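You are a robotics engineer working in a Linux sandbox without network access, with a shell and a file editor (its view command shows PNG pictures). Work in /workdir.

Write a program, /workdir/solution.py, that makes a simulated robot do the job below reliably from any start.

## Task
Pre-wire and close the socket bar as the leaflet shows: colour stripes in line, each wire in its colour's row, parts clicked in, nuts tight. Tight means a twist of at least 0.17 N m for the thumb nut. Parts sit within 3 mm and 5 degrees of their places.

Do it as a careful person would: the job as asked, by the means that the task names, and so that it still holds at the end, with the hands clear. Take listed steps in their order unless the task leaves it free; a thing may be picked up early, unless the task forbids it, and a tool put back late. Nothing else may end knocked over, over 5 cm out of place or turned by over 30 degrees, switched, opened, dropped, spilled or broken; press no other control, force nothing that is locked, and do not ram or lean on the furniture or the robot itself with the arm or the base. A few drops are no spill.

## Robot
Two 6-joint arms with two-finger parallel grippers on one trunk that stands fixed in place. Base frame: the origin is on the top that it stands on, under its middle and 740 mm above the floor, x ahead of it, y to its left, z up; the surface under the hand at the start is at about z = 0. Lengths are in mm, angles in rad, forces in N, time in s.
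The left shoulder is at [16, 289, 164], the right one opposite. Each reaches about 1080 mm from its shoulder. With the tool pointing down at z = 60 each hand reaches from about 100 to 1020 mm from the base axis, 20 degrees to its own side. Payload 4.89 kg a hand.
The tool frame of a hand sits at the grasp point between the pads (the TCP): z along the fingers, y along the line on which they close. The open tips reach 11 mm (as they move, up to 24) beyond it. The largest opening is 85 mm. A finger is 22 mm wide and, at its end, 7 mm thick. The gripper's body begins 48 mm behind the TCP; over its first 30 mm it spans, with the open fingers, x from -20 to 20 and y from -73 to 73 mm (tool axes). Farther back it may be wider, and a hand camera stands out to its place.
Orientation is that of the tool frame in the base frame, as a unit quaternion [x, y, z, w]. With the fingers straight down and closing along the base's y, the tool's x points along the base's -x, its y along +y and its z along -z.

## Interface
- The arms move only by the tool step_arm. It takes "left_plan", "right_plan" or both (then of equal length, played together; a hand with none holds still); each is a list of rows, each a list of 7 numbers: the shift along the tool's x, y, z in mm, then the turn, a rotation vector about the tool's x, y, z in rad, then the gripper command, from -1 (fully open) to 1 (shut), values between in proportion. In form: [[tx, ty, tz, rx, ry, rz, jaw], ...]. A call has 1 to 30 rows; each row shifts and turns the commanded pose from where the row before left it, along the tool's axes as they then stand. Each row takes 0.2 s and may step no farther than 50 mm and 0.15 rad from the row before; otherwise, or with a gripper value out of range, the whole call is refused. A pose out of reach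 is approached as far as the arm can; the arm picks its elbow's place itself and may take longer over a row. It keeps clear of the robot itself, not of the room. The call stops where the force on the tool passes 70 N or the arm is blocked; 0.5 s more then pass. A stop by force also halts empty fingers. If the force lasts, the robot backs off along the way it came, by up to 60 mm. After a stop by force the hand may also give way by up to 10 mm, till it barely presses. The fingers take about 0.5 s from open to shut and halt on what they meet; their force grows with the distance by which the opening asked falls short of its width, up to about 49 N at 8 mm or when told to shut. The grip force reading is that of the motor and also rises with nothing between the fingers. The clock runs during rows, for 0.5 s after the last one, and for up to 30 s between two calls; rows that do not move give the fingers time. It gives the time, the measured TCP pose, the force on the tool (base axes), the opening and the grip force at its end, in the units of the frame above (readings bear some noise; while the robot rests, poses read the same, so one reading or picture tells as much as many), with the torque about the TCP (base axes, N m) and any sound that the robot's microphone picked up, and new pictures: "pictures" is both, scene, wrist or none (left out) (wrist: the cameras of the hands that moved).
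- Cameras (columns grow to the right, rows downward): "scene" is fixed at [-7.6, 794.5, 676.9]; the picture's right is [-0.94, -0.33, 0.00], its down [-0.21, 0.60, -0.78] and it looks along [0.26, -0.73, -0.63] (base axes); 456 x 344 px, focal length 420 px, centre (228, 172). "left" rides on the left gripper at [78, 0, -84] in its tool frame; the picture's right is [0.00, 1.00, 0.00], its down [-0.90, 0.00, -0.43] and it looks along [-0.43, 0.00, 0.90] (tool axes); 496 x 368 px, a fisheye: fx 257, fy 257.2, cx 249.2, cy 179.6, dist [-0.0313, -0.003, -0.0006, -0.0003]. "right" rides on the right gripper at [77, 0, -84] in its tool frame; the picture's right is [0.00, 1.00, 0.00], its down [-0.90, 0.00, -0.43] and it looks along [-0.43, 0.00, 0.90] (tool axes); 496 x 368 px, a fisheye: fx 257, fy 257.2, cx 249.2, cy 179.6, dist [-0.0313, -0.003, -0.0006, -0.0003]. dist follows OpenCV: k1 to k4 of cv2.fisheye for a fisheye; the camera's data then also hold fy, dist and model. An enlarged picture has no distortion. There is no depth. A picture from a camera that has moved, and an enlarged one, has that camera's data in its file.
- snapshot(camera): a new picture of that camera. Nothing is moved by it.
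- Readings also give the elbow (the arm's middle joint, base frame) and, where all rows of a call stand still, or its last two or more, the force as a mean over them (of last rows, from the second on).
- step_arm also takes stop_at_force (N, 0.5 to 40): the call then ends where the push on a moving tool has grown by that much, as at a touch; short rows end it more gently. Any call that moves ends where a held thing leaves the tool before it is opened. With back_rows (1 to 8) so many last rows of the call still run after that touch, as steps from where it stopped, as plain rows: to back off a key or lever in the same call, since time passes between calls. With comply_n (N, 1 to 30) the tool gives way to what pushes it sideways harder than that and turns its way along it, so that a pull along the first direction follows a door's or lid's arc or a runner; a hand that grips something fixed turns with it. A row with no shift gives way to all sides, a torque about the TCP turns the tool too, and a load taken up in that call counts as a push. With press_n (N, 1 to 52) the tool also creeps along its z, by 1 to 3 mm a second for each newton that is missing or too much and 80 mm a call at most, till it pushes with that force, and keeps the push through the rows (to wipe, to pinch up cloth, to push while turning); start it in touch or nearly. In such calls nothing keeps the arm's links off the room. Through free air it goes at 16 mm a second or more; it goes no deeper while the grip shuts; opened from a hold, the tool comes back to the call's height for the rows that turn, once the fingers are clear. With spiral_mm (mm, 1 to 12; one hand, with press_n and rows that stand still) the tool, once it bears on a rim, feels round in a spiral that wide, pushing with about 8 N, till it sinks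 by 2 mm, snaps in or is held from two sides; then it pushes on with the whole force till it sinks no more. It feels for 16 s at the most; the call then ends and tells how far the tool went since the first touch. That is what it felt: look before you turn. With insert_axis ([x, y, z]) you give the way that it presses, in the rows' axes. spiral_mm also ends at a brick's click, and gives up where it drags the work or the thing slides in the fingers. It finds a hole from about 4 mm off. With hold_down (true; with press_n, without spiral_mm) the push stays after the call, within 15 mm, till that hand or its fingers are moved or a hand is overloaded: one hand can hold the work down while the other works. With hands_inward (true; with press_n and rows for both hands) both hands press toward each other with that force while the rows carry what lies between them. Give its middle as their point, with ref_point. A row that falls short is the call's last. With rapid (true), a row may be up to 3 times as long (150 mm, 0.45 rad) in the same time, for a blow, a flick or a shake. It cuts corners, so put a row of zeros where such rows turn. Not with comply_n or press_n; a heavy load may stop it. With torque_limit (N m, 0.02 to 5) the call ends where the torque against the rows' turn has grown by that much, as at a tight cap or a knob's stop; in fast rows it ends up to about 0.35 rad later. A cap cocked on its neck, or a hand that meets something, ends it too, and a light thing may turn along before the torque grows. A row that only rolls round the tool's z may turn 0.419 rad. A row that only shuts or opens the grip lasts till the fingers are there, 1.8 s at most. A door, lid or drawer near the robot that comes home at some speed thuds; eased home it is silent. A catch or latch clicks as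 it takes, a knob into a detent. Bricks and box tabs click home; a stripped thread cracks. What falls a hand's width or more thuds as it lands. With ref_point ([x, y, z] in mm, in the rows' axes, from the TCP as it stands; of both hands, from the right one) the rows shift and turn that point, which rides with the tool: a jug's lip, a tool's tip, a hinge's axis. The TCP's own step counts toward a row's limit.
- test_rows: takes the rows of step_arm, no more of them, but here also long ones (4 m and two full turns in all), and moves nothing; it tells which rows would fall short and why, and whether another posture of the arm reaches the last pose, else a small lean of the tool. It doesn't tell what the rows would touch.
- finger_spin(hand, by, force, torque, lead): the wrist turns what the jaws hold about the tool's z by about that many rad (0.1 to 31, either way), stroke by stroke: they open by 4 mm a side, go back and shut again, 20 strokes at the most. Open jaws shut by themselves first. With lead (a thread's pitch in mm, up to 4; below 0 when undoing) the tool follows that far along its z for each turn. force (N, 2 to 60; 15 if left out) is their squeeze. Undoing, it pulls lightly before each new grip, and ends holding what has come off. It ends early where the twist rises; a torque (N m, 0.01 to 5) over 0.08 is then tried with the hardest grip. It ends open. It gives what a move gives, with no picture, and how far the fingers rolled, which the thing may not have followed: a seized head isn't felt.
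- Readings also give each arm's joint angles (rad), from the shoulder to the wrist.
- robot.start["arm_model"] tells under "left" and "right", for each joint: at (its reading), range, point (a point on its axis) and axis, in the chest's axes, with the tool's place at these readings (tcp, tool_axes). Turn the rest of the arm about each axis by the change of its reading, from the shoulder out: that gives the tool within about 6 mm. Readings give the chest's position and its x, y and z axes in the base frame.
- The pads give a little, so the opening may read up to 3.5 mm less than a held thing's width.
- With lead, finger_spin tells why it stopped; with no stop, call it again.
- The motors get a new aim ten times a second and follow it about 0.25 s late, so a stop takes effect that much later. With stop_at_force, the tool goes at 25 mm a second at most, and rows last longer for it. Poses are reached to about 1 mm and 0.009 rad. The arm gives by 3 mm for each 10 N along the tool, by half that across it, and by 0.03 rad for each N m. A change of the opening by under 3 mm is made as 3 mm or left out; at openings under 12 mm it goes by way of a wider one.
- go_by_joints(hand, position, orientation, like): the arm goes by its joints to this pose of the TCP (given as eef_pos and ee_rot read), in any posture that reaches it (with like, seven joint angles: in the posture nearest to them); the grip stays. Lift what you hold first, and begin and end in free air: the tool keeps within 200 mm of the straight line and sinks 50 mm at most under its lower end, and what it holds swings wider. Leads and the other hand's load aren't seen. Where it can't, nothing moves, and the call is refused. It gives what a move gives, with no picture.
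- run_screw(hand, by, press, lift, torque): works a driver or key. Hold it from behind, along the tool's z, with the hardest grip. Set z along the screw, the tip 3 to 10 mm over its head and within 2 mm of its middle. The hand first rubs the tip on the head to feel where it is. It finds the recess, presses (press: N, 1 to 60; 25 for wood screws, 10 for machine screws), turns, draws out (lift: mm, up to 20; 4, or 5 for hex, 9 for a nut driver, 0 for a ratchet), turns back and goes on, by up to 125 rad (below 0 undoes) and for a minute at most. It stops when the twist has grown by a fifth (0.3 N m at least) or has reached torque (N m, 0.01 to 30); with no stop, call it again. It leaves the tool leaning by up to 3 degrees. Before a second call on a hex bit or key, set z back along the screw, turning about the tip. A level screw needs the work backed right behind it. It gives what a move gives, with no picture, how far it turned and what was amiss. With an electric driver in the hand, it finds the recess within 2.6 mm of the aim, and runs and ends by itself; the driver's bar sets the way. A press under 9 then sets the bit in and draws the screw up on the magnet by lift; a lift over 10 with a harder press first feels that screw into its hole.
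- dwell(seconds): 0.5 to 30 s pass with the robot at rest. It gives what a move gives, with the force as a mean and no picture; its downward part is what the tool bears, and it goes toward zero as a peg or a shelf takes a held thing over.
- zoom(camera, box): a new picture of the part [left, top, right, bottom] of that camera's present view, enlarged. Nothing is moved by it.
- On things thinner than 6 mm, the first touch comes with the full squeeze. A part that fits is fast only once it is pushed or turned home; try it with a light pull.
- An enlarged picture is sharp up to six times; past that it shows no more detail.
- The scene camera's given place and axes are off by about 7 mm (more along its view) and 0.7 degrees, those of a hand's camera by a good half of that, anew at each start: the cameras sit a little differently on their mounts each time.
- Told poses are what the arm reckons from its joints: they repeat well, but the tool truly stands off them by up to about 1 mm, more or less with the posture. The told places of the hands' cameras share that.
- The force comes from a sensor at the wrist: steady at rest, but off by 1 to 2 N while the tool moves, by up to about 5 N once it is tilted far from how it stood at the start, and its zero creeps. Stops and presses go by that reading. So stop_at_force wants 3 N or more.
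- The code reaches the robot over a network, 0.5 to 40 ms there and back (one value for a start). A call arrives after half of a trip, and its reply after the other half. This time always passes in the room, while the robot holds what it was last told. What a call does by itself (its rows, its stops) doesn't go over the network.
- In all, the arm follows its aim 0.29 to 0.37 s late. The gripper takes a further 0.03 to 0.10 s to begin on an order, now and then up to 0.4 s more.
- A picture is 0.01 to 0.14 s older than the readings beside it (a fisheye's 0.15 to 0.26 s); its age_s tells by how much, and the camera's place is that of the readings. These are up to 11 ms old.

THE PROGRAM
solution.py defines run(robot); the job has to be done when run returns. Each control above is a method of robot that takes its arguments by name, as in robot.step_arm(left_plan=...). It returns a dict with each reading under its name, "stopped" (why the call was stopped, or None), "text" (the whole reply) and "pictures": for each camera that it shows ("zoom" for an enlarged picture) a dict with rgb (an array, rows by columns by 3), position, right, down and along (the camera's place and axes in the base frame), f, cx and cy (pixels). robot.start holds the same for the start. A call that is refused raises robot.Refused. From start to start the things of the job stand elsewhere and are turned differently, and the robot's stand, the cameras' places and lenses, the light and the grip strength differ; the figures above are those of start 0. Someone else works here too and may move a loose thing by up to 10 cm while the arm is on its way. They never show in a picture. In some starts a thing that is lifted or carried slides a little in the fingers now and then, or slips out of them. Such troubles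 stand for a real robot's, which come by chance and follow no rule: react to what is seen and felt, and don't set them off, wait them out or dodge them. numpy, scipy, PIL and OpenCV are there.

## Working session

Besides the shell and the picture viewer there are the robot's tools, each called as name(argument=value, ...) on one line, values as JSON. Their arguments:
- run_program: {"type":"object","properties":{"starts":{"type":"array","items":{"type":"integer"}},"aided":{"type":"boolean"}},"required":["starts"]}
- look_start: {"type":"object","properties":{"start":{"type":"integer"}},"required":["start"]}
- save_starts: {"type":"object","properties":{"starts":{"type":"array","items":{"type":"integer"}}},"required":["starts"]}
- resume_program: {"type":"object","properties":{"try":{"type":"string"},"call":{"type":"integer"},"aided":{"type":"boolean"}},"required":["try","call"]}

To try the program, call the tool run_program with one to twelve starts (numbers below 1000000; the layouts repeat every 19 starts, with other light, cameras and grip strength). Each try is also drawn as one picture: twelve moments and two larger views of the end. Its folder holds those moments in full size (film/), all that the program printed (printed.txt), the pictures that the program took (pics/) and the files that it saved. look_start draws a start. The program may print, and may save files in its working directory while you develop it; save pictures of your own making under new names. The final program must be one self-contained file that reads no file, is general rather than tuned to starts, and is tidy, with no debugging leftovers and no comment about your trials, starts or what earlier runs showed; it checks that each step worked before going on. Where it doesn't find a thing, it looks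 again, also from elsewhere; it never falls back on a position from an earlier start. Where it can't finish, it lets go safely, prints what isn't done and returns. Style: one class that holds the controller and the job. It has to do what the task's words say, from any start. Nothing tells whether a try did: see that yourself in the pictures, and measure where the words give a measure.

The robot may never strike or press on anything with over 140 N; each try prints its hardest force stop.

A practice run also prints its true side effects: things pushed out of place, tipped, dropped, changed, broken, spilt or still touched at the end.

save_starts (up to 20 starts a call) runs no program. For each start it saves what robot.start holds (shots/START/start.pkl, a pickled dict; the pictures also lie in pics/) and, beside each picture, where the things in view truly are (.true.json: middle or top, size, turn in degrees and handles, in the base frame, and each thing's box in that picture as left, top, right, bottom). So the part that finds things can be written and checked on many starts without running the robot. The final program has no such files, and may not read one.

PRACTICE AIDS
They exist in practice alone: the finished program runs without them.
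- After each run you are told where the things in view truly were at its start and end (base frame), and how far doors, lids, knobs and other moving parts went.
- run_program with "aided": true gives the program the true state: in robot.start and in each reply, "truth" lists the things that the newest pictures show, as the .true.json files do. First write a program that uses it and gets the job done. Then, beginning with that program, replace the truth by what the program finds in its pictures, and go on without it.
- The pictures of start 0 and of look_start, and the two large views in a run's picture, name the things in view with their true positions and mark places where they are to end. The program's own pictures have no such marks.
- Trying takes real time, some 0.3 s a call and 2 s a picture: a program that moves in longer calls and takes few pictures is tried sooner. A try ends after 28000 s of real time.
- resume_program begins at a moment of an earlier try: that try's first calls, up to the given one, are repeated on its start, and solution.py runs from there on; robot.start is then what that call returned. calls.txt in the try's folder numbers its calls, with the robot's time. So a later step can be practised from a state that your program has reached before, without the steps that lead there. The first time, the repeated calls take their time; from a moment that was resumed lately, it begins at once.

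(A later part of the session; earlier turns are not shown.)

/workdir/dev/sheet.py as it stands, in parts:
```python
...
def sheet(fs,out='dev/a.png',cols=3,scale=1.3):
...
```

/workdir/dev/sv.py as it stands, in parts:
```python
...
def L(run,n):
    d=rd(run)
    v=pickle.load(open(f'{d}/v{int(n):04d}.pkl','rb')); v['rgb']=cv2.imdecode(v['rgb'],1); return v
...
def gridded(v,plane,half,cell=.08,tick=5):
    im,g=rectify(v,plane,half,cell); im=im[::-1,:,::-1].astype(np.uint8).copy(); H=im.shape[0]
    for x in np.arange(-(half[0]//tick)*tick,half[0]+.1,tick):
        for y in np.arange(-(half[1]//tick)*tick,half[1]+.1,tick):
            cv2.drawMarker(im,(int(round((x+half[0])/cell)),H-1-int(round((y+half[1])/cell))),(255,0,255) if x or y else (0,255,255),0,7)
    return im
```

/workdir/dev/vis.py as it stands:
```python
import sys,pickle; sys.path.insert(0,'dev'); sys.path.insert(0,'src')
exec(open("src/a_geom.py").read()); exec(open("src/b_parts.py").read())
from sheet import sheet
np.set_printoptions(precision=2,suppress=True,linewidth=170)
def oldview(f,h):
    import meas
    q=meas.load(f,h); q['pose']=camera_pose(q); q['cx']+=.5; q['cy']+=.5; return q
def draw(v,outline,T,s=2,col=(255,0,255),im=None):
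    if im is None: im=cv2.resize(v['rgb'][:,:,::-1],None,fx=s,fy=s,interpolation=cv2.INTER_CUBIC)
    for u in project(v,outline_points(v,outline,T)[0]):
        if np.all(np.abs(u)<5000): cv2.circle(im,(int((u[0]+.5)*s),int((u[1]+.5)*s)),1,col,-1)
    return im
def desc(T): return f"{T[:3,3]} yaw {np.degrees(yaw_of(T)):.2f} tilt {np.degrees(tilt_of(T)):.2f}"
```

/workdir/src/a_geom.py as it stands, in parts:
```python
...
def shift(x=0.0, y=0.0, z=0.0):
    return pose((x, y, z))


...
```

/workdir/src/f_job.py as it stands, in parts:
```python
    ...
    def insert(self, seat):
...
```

View /workdir/dev/a.png

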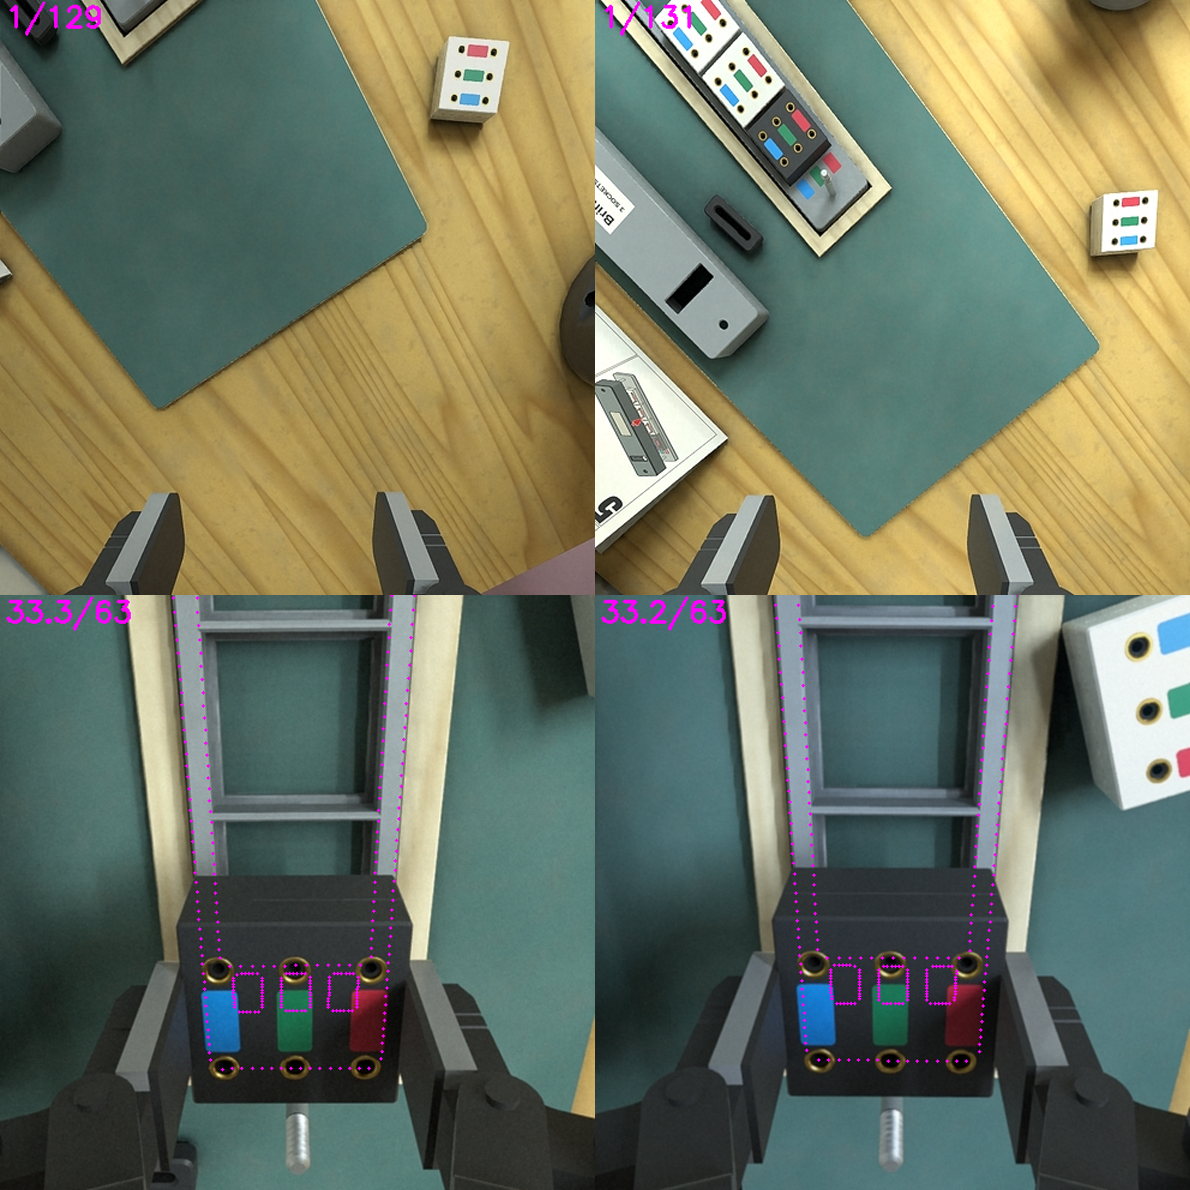

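```bash
cd /workdir && cat dev/an.py dev/sv.py dev/x.py dev/lg.sh dev/ed.py; ls runs | tail -12; ls runs/033_start1 | head -20; nproc; free -g
```

```text
"""an.py RUN[.START] : anomalies in logs"""
import sys,glob,re
import numpy as np
a=sys.argv[1].split('.'); W=int(sys.argv[2]) if len(sys.argv)>2 else 150
num=lambda s:[float(x) for x in re.findall(r'-?\d+\.?\d*(?:e-?\d+)?',s)]
for f in sorted(glob.glob(f'/workdir/runs/{int(a[0]):03d}_start'+(a[1] if len(a)>1 else '*')+'/log.txt'),key=lambda f:int(re.findall(r'start(\d+)',f)[0])):
    st=int(re.findall(r'start(\d+)',f)[0]); print('##',st,'layout',st%19); step='-'; call=0; L=open(f).read().split('\n'); out=[]; noted=[]
    for l in L:
        t=l.strip(); bad=False
        m=re.match(r'#(\d+) ',l) or re.match(r'   view (\d+)',l)
        if m: call=int(m.group(1))
        if t.startswith('====='): step=t.split()[1]
        elif t.startswith(('noted','wire')): noted.append(t.split()[1][0]+t.split()[2][0])
        elif t.startswith('cal'): bad=num(t)[0]<7 or num(t)[7]>.2
        elif t.startswith(('RETRY','STOPPED','spiral','Trace','File','NOTE')) or 'Error' in t: bad=True
        elif t.startswith('locate'): n=num(t); bad=n[-2]<.75 or (n[-1]>5)
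        elif t.startswith(('bar','stud')): n=num(t); bad=n[-1]<.6 or max(map(abs,n[:2]))>2.5
        elif t.startswith('held'): n=num(t); bad=n[-1]<.6 or max(map(abs,n[:3]))>1.0 or max(map(abs,n[3:6]))>1
        elif t.startswith('check'): n=num(t); bad=n[-1]<.55 or abs(n[2])>2
        elif t.startswith('plan'): bad='stops 0' not in t or num(t.split('lean')[1])[0]>.3; t=t[:t.index('[')]
        elif t.startswith('released'): bad='False' in t and step not in('16','18','19')
        elif l.startswith('#'):
            bad=bool(re.search('left the|out of reach|passed|block|thud|crack',l)) or ('heard' in l and 'snap' not in l)
        if bad and (not out or out[-1][1]!=t): out.append((f'{step}/{call}',t))
    from collections import Counter
    c=Counter(noted[:20]); exp={'gl':3,'rl':3,'bl':3,'gt':1,'rt':1,'bt':1,'bc':1,'sm':4,'tn':2,'cb':1}
    if noted and dict(c)!=exp: print('  survey',dict(c))
    M=int(sys.argv[3]) if len(sys.argv)>3 else 14
    for k,t in (out if len(out)<=M else out[:M-3]+[('...',len(out))]+out[-3:]): print(' ',k,re.sub(r'  +',' ',str(t))[:W])
import sys; sys.path.insert(0,'dev')
from vis import *
import glob
def rd(run):
    a=str(run).split('.'); return sorted(glob.glob(f'runs/{int(a[0]):03d}_start'+(a[1] if len(a)>1 else '*')))[0]
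def L(run,n):
    d=rd(run)
    v=pickle.load(open(f'{d}/v{int(n):04d}.pkl','rb')); v['rgb']=cv2.imdecode(v['rgb'],1); return v
def nums(run): return sorted(int(f[-8:-4]) for f in glob.glob(rd(run)+'/v[0-9]*.pkl'))
def lab(v,t):
    im=v['rgb'][:,:,::-1].copy() if isinstance(v,dict) else v; cv2.putText(im,str(t),(4,22),0,.8,(255,0,255),2); return im
if __name__=='__main__':
    run,cols,scale=sys.argv[1],int(sys.argv[2]),float(sys.argv[3]); ns=[]
    for a in sys.argv[4:] or ['0-9999']:
        lo,hi=(a.split('-')*2)[:2]; ns+=[n for n in nums(run) if int(lo)<=n<=int(hi)]
    sheet([lab(L(run,n),n) for n in ns],cols=cols,scale=scale)
def gridded(v,plane,half,cell=.08,tick=5):
    im,g=rectify(v,plane,half,cell); im=im[::-1,:,::-1].astype(np.uint8).copy(); H=im.shape[0]
    for x in np.arange(-(half[0]//tick)*tick,half[0]+.1,tick):
        for y in np.arange(-(half[1]//tick)*tick,half[1]+.1,tick):
            cv2.drawMarker(im,(int(round((x+half[0])/cell)),H-1-int(round((y+half[1])/cell))),(255,0,255) if x or y else (0,255,255),0,7)
    return im
import sys; sys.path.insert(0,'dev')
from sv import *
import time
for r in sys.argv[1:]:
    V=[L(r,n) for n in (nums(r)[-4:] if r!='24' else [41,43,45,47])]; bar=V[0]['bar']; t=time.time()
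    loose=[]; out=[]
    for finder in (find_cover,find_modules,find_black_parts):
        for i,v in enumerate(V):
            for p in finder(v,shift(*v['point'][:2],bar[2,3]+MAT_TOP),270):
                solids=[(bar@f,b[None]) for f,b in (FIXTURES[4],FIXTURES[-1])]+[(q.pose,q.kind.extent[None]+box(2,2,2)) for q in loose]
                if p.middle[0]>125 and in_sight(v,p.middle[None],solids)[0]:
                    loose.append(p); out.append(f"{p.kind.name[:3] if p.kind is not SWITCH else 'SW'}{p.middle.round().astype(int)[:2]} {np.degrees(yaw_of(p.pose)):.0f} v{i};")
    print(r,f'{time.time()-t:.1f}s',*out)
#!/bin/bash
# lg.sh RUN[.START] : short log without plain moves
r=${1%%.*}; s=${1#*.}; [ "$s" = "$1" ] && s='*'
for f in /workdir/runs/$(printf %03d $r)_start$s/log.txt; do echo "## $f"; grep -v "^   view" $f | awk '!/^#/ || /heard|left the|reach|passed|block|test|fing|spiral/' | cut -c1-${2:-170}; done
def sub(p,a,b):
    p=p if '/' in p else 'src/'+p+'.py'; s=open(p).read()
    assert s.count(a)==1,(p,s.count(a),a[:60])
    open(p,'w').write(s.replace(a,b))
def between(p,a,b,new):
    """replace from a up to (not including) b"""
    p=p if '/' in p else 'src/'+p+'.py'; s=open(p).read()
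    assert s.count(a)==1,(p,s.count(a),a[:60])
    i=s.index(a); j=s.index(b,i+1) if b else len(s)
    open(p,'w').write(s[:i]+new+s[j:])
028_start0
029_start0
030_start0
031_start0
032_start0
033_start1
033_start2
033_start3
033_start4
033_start5
033_start6
034_start5
calls.txt
film
film.png
log.txt
pics
printed.txt
solution.py
states.pkl
v0006.pkl
v0008.pkl
v0010.pkl
v0012.pkl
v0014.pkl
v0016.pkl
v0018.pkl
v0020.pkl
v0025.pkl
v0027.pkl
v0029.pkl
v0031.pkl
2
               total        used        free      shared  buff/cache   available
Mem:               3           0           3           0           0           3
Swap:              0           0           0
```

```bash
cd /workdir && cat runs/033_start*/log.txt | grep '^#' | sed -E 's/^#[0-9]+ [0-9]+s [a-z]{4} [lr] \[[^]]*\] y[-0-9.]+ t[-0-9.]+ F\[[^]]*\] o[-0-9.]+ g[-0-9.]+//' | sed -E 's/-?[0-9]+\.?[0-9]*(e-?[0-9]+)?/N/g' | sort | uniq -c | sort -rn | cut -c1-330 | head -40
```

```text
    574   
     37  {'stop_at_force': N} 
     32 #N test right hand would fall short: row N, N, N, N (row N: the arm would meet the other arm; short by N mm and N rad; another posture of the arm reaches the last pose)
     23    heard: snap
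     20 #N test right hand would fall short: row N, N, N, N, N, N, N (row N: the arm would meet the other arm; short by N mm and N rad; another posture of the arm reaches the last pose)
     20  {'stop_at_force': N} stopped in row N (right hand): the force on the tool changed by as much as was asked; the commanded pose now lies on the row's line, as far along as the tool got
     18 #N test right hand would fall short: row N, N, N, N (row N: the arm would meet the robot's body; short by N mm and N rad; another posture of the arm reaches the last pose)
     16 #N test right hand would fall short: row N, N, N, N, N, N (row N: the arm would meet the robot's body; short by N mm and N rad; another posture of the arm reaches the last pose)
     15 #N test right hand would fall short: row N, N, N, N, N, N, N, N (row N: the arm would meet the other arm; short by N mm and N rad; another posture of the arm reaches the last pose)
     14 #N test right hand would fall short: row N, N, N, N, N, N (row N: the arm would meet the other arm; short by N mm and N rad; another posture of the arm reaches the last pose)
     14 #N test right hand would fall short: row N, N, N, N, N (row N: the arm would meet the other arm; short by N mm and N rad; another posture of the arm reaches the last pose)
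     14 #N test right hand would fall short: row N, N, N (row N: the arm would meet the robot's body; short by N mm and N rad; another posture of the arm reaches the last pose)
     11 #N test right hand would fall short: row N, N, N (row N: the arm would meet the other arm; short by N mm and N rad; another posture of the arm reaches the last pose)
      9  {'stop_at_force': N} stopped in row N (left hand): the force on the tool changed by as much as was asked; the commanded pose now lies on the row's line, as far along as the tool got
      8 #N test right hand would fall short: row N (row N: the arm would meet the robot's body; short by N mm and N rad; another posture of the arm reaches the last pose)
      4  {'press_n': N, 'spiral_mm': N, 'insert_axis': [N, N, N]} stopped in row N (right hand): it sank and bears again, or is held from two sides; the commanded pose is now the measured one the right tool went since the first touch: [N, N, N]
      4  {'by': N, 'force': N, 'torque': N, 'lead': N}  fingers rolled: N strokes: N
      4    right hand out of reach, approached as far as the arm can: row N (row N: the arm would meet the robot's body; short by N mm and N rad)
      4    right hand out of reach, approached as far as the arm can: row N (row N: the arm would meet the other arm; short by N mm and N rad)
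      3 #N test right hand would fall short: row N, N, N, N, N, N, N, N, N (row N: the arm would meet the other arm; short by N mm and N rad; another posture of the arm reaches the last pose)
      2 #N test right hand would fall short: row N, N, N, N, N, N, N, N, N, N, N (row N: the arm would meet the other arm; short by N mm and N rad; another posture of the arm reaches the last pose)
      2  {'stop_at_force': N} stopped in row N (left hand): the force on the tool changed by as much as was asked; the commanded pose now lies on the row's line, as far along as the tool got heard: snap
      2  {'press_n': N, 'spiral_mm': N, 'insert_axis': [N, N, N]} stopped in row N (left hand): it sank and bears again, or is held from two sides; the commanded pose is now the measured one the left tool went since the first touch: [N, N, N]
      2  {'by': N, 'force': N, 'torque': N, 'lead': N} the twist at the wrist rose to the torque asked for fingers rolled: N strokes: N
      1 #N test right hand would fall short: row N, N (row N: the arm would meet the other arm; short by N mm and N rad; another posture of the arm reaches the last pose)
      1  {'stop_at_force': N}  heard: snap
      1  {'stop_at_force': N}  heard: pop
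      1  {'press_n': N, 'spiral_mm': N, 'insert_axis': [N, N, N]} stopped in row N (left hand): it sank and bears again, or is held from two sides; the commanded pose is now the measured one the left tool went since the first touch: [N, N, N] heard: snap
      1  {'press_n': N, 'spiral_mm': N, 'insert_axis': [N, N, N]}  the left tool went since the first touch: [N, N, N] heard: pop
      1  {'press_n': N, 'spiral_mm': N, 'insert_axis': [N, N, N]}  the left tool went since the first touch: [N, N, N]
      1   stopped in row N (right hand): the held thing left the tool; the commanded pose is now the measured one heard: thud
      1    right hand out of reach, approached as far as the arm can: row N (row N: the arm is stretched; short by N mm and N rad)
      1    right hand out of reach, approached as far as the arm can: row N (row N: joint N at its end (N is at the shoulder); short by N mm and N rad)
```

```bash
cd /workdir && cat > dev/z.py <<'EOP'
import sys; sys.path.insert(0,'dev')
from sv import *
ims=[]
for r in ('33.2','33.3'):
    v=L(r,63); b=v['bar']
    for z in (0,):
        ims.append(gridded(v,b@shift(0,0,z),(62,35),cell=.11))
sheet(ims,cols=1,scale=1)
EOP
python3 dev/z.py
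```

```text
(no output)
```

View /workdir/dev/a.png

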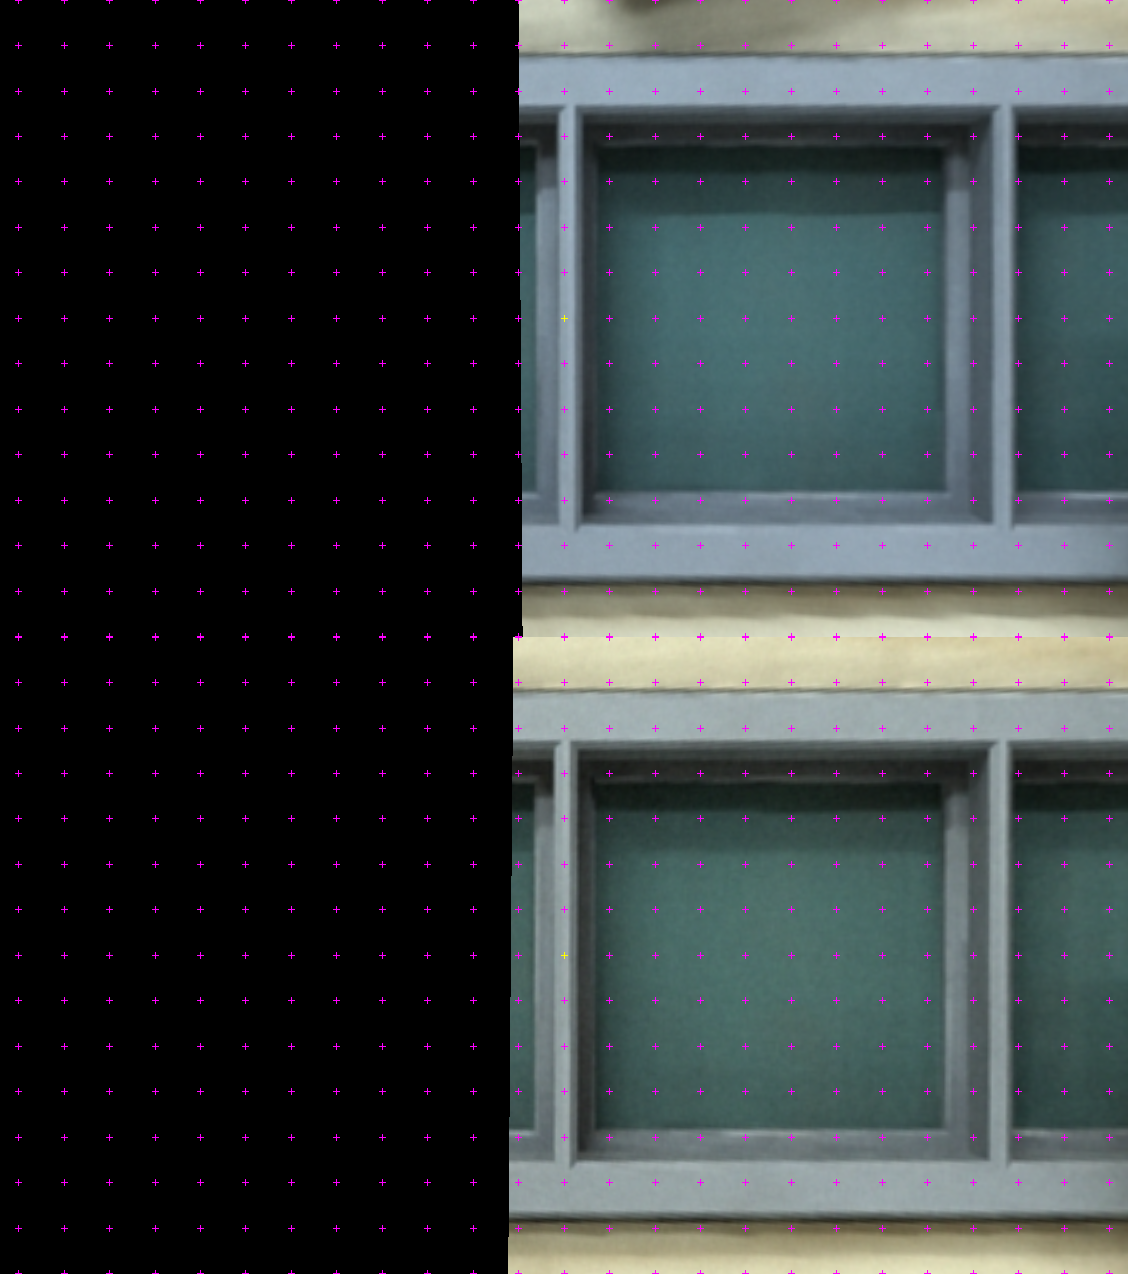

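```bash
cd /workdir && for r in 031_start0 033_start6 033_start4; do echo "# $r"; awk '/===== 13/{p=1} /===== 18/{p=0} p' runs/$r/log.txt | grep -E "=====|check|plan|held|heard|released|lowered|bar " | cut -c1-150 | sed -E 's/^(#[0-9]+).*(heard.*)/\1 \2/'; done | head -90
```

```text
# 031_start0
# 033_start6
   ===== 13 green tail
   plan green tail left stops 0 cost 0.45 w 3.3 lean 0.08 0.0 [ 0.    0.   68.82] [84.   0.   4.9] r[0. 0.] yaw 45.00
   plan green tail left stops 0 cost 0.72 w 3.3 lean 0.13 0.0 [ 0.    0.   68.82] [84.   0.   4.9] r[0. 0.] yaw 45.00
   bar [-0.35  0.   -0.01] r[0. 0.] yaw -0.01 0.97
   held [-0.06 -0.17 -0.03] r[ 0.07 -0.01] yaw 0.00 1.0
   lowered 0.62 lag [-0.25  0.75] [-0.23  0.4 ] off [ 0.42 -0.07]
#335 heard: snap
   released -0.57 clicked True
   check [ 0.29 -0.02  0.  ] r[-0.28  0.44] yaw -0.00 1.0
   ===== 14 red tail
   plan red tail left stops 0 cost 0.41 w 3.3 lean 0.07 0.0 [ 0.    0.   68.82] [84.  15.   4.9] r[0. 0.] yaw 45.00
   plan red tail left stops 0 cost 0.61 w 3.3 lean 0.11 0.0 [ 0.    0.   68.82] [84.  15.   4.9] r[0. 0.] yaw 45.00
   bar [-0.02  0.02 -0.01] r[0. 0.] yaw -0.06 0.95
   held [-0.68 -0.16 -0.4 ] r[ 0.01 -0.16] yaw -0.01 0.98
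   lowered 8.34 lag [ 0.33 -0.43] [-0.2  -0.33] off [0.08 0.37]
#355 588s step l [287.4, 202.7, 93.3] y-0.3 t0.8 F[0.7, 3.4, 8.3] o3.7 g41.9 {'press_n': 9, 'spiral_mm': 3, 'insert_axis': [-0.0006161664093873834, -0
#356 heard: snap
   released -0.56 clicked True
   check [0.06 0.07 0.03] r[-6.65  6.55] yaw -0.38 0.98
   ===== 15 blue tail
   plan blue tail left stops 0 cost 0.44 w 3.3 lean 0.08 0.0 [ 0.    0.   68.82] [ 84.  -15.    4.9] r[0. 0.] yaw 45.00
   plan blue tail left stops 0 cost 0.8 w 3.3 lean 0.15 0.0 [ 0.    0.   68.82] [ 84.  -15.    4.9] r[0. 0.] yaw 45.00
   bar [-0.46  1.04 -0.  ] r[0. 0.] yaw 0.04 0.83
   held [ 0.14 -0.2   0.04] r[0.   0.03] yaw -0.01 0.8
   lowered 13.84 lag [0.54 0.25] [0.33 0.77] off [-0.37 -0.8 ]
   bar [ 0.1  -0.57 -0.  ] r[0. 0.] yaw 0.02 0.81
   held [ 0.13 -0.13  0.04] r[0.07 0.03] yaw -0.01 0.77
   lowered 13.8 lag [ 0.75 -0.63] [0.11 0.08] off [ 0.04 -0.41]
#383 667s step l [317.4, 202.1, 97.3] y-1.0 t1.3 F[-0.1, 0.7, 1.1] o3.7 g41.8 {'press_n': 9, 'spiral_mm': 3, 'insert_axis': [0.0062056633020547425, -0
   released -0.76 clicked True
   check [1.18 0.26 0.  ] r[-2.32  2.13] yaw -0.04 0.86
   ===== 16 back cover
   plan back cover left stops 0 cost 0.2 w 58 lean 0.0 0.0 [22.   -0.   -4.76] [ 0.  0. 41.] r[0. 0.] yaw 0.00
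   plan back cover left stops 0 cost 0.2 w 58 lean 0.0 0.0 [22.   -0.   -4.76] [ 0.  0. 41.] r[0. 0.] yaw 0.00
   bar [ 0.44 -1.15 -0.  ] r[0. 0.] yaw 0.14 0.79
   held [-0.25 -0.06  0.31] r[-0.   -0.08] yaw -0.12 0.89
   lowered 0.16 lag [0.12 0.08] [-0.26 -0.05] off [-0.03  0.47]
   released 0.65 clicked False
   check [ 0.73 -0.36 -0.7 ] r[0. 0.] yaw -0.12 0.84
   ===== 17 cable bush
   plan cable bush left stops 0 cost 1.11 w 19 lean 0.0 0.0 [-0.   0.  15.4] [84.   0.  51.6] r[0. 0.] yaw 0.00
   plan cable bush left stops 0 cost 1.11 w 19 lean 0.0 0.0 [-0.   0.  15.4] [84.   0.  51.6] r[0. 0.] yaw 0.00
   bar [ 1.1  -0.53 -0.  ] r[0. 0.] yaw -0.04 0.93
   held [ 0.2  -0.18  0.15] r[ 0.   -0.04] yaw 0.09 0.95
#421 heard: pop
   lowered 0.63 lag [-0.62 -0.6 ] [-0.03 -0.55] off [ 0.24 -0.01]
#424 heard: snap
#426 heard: snap
   released -0.87 clicked True
   check [ 0.33  0.44 -0.31] r[0. 0.] yaw -0.18 0.8
# 033_start4
```

```bash
cd /workdir && grep -E "^#(35[2-9]|36[0-1]|37[2-9]|38[0-6]|41[8-9]|42[0-8]) " runs/033_start6/log.txt | sed -E "s/'insert_axis[^}]*//; s/stopped in row [0-9]+ \((left|right) hand\)://; s/the force on the tool changed.*got/FSTOP/" | cut -c1-200; python3 dev/sv.py 33.6 3 0.6 355-432; ls runs/033_start6/v0[34]*.pkl | tail -22 | tr '\n' ' ' | sed 's/runs.033_start6.//g'
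```

```text
#353 568s step l [286.1, 204.3, 104.8] y0.0 t0.4 F[-0.5, -0.1, 0.5] o3.7 g41.7  
#354 570s step l [285.9, 204.2, 101.3] y0.0 t0.4 F[-0.2, -0.2, 0.2] o3.7 g42.0 {'stop_at_force': 11}  FSTOP
#355 588s step l [287.4, 202.7, 93.3] y-0.3 t0.8 F[0.7, 3.4, 8.3] o3.7 g41.9 {'press_n': 9, 'spiral_mm': 3, }  the left tool went since the first touch: [1.5, -1.4, -0.8] heard: pop
#356 589s step l [287.4, 202.8, 92.5] y-0.1 t0.4 F[-1.3, 6.4, 16.6] o3.7 g41.5   heard: snap
#357 590s step l [286.8, 203.0, 92.4] y-0.1 t0.4 F[1.7, 4.6, 0.7] o3.7 g41.4  
#358 591s step l [286.7, 203.2, 92.3] y-0.1 t0.4 F[-0.3, 0.0, 0.3] o13.9 g0.1  
#359 593s step l [286.9, 202.2, 147.5] y-0.1 t0.6 F[-0.2, -0.1, -0.1] o13.9 g0.1  
#374 626s step l [315.6, 202.1, 112.3] y-0.2 t0.5 F[-0.3, 0.0, 8.6] o3.7 g42.4  
#375 627s step l [315.7, 202.4, 111.9] y-0.2 t0.5 F[0.0, -0.3, 2.3] o3.7 g41.8 {'stop_at_force': 11}  FSTOP
#376 644s step l [316.2, 204.1, 111.9] y0.5 t0.5 F[0.2, -0.9, 8.1] o3.7 g42.5 {'press_n': 9, 'spiral_mm': 3, }  the left tool went since the first touch: [0.2, 2.0, 0.1]
#377 645s step l [314.8, 204.1, 132.5] y-1.3 t0.2 F[0.1, -0.5, 0.6] o3.7 g41.2  
#378 648s step l [315.0, 204.1, 132.4] y-1.1 t0.3 F[0.0, -0.1, 0.8] o3.7 g41.8  
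#381 650s step l [316.6, 203.3, 112.2] y-1.1 t0.2 F[-1.1, -0.4, 8.2] o3.7 g41.4  
#382 651s step l [316.8, 203.0, 111.9] y-1.1 t0.0 F[-0.4, -0.4, 2.2] o3.7 g41.6 {'stop_at_force': 11}  FSTOP
#383 667s step l [317.4, 202.1, 97.3] y-1.0 t1.3 F[-0.1, 0.7, 1.1] o3.7 g41.8 {'press_n': 9, 'spiral_mm': 3, }  it sank and bears again, or is held from two sides; the commanded pose is now the measur
#384 668s step l [317.4, 202.1, 97.3] y-1.0 t1.3 F[-0.1, 0.5, 1.0] o3.7 g42.6  
#385 669s step l [317.4, 202.1, 97.2] y-1.0 t1.3 F[-0.2, -0.2, 0.7] o13.9 g0.2  
#386 671s step l [317.4, 201.9, 152.4] y-1.0 t1.3 F[-0.1, -0.3, 0.5] o13.9 g0.1  
#420 718s step l [302.3, 205.7, 135.2] y-0.5 t0.4 F[-0.3, -0.8, 0.6] o18.7 g46.4  
#421 721s step l [302.5, 204.9, 89.6] y-0.5 t0.4 F[-1.2, -0.5, 4.2] o18.7 g46.5 {'stop_at_force': 11}  heard: pop
#422 722s step l [302.6, 204.8, 89.3] y-0.3 t0.2 F[-2.4, -1.3, 17.8] o18.7 g46.8  
#423 724s step l [302.5, 204.8, 89.2] y-0.3 t0.1 F[-6.3, -1.0, 29.3] o18.7 g47.1  
#424 725s step l [302.1, 204.7, 88.0] y-0.3 t0.3 F[-11.5, 0.6, 36.9] o18.7 g47.0   heard: snap
#425 726s step l [301.9, 205.2, 88.1] y-0.5 t0.2 F[-0.5, -4.1, 1.6] o18.7 g46.5  
#426 727s step l [302.8, 205.7, 88.2] y-0.5 t0.2 F[0.0, -0.1, 1.0] o29.6 g0.1   heard: snap
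#427 728s step l [302.9, 206.2, 143.2] y-0.5 t0.2 F[0.0, -0.1, 0.3] o29.6 g0.0  
v0380.pkl v0387.pkl v0390.pkl v0393.pkl v0399.pkl v0400.pkl v0406.pkl v0409.pkl v0412.pkl v0418.pkl v0419.pkl v0428.pkl v0431.pkl v0434.pkl v0440.pkl v0441.pkl v0454.pkl v0457.pkl v0460.pkl v0466.pkl v0467.pkl v0480.pkl 
```

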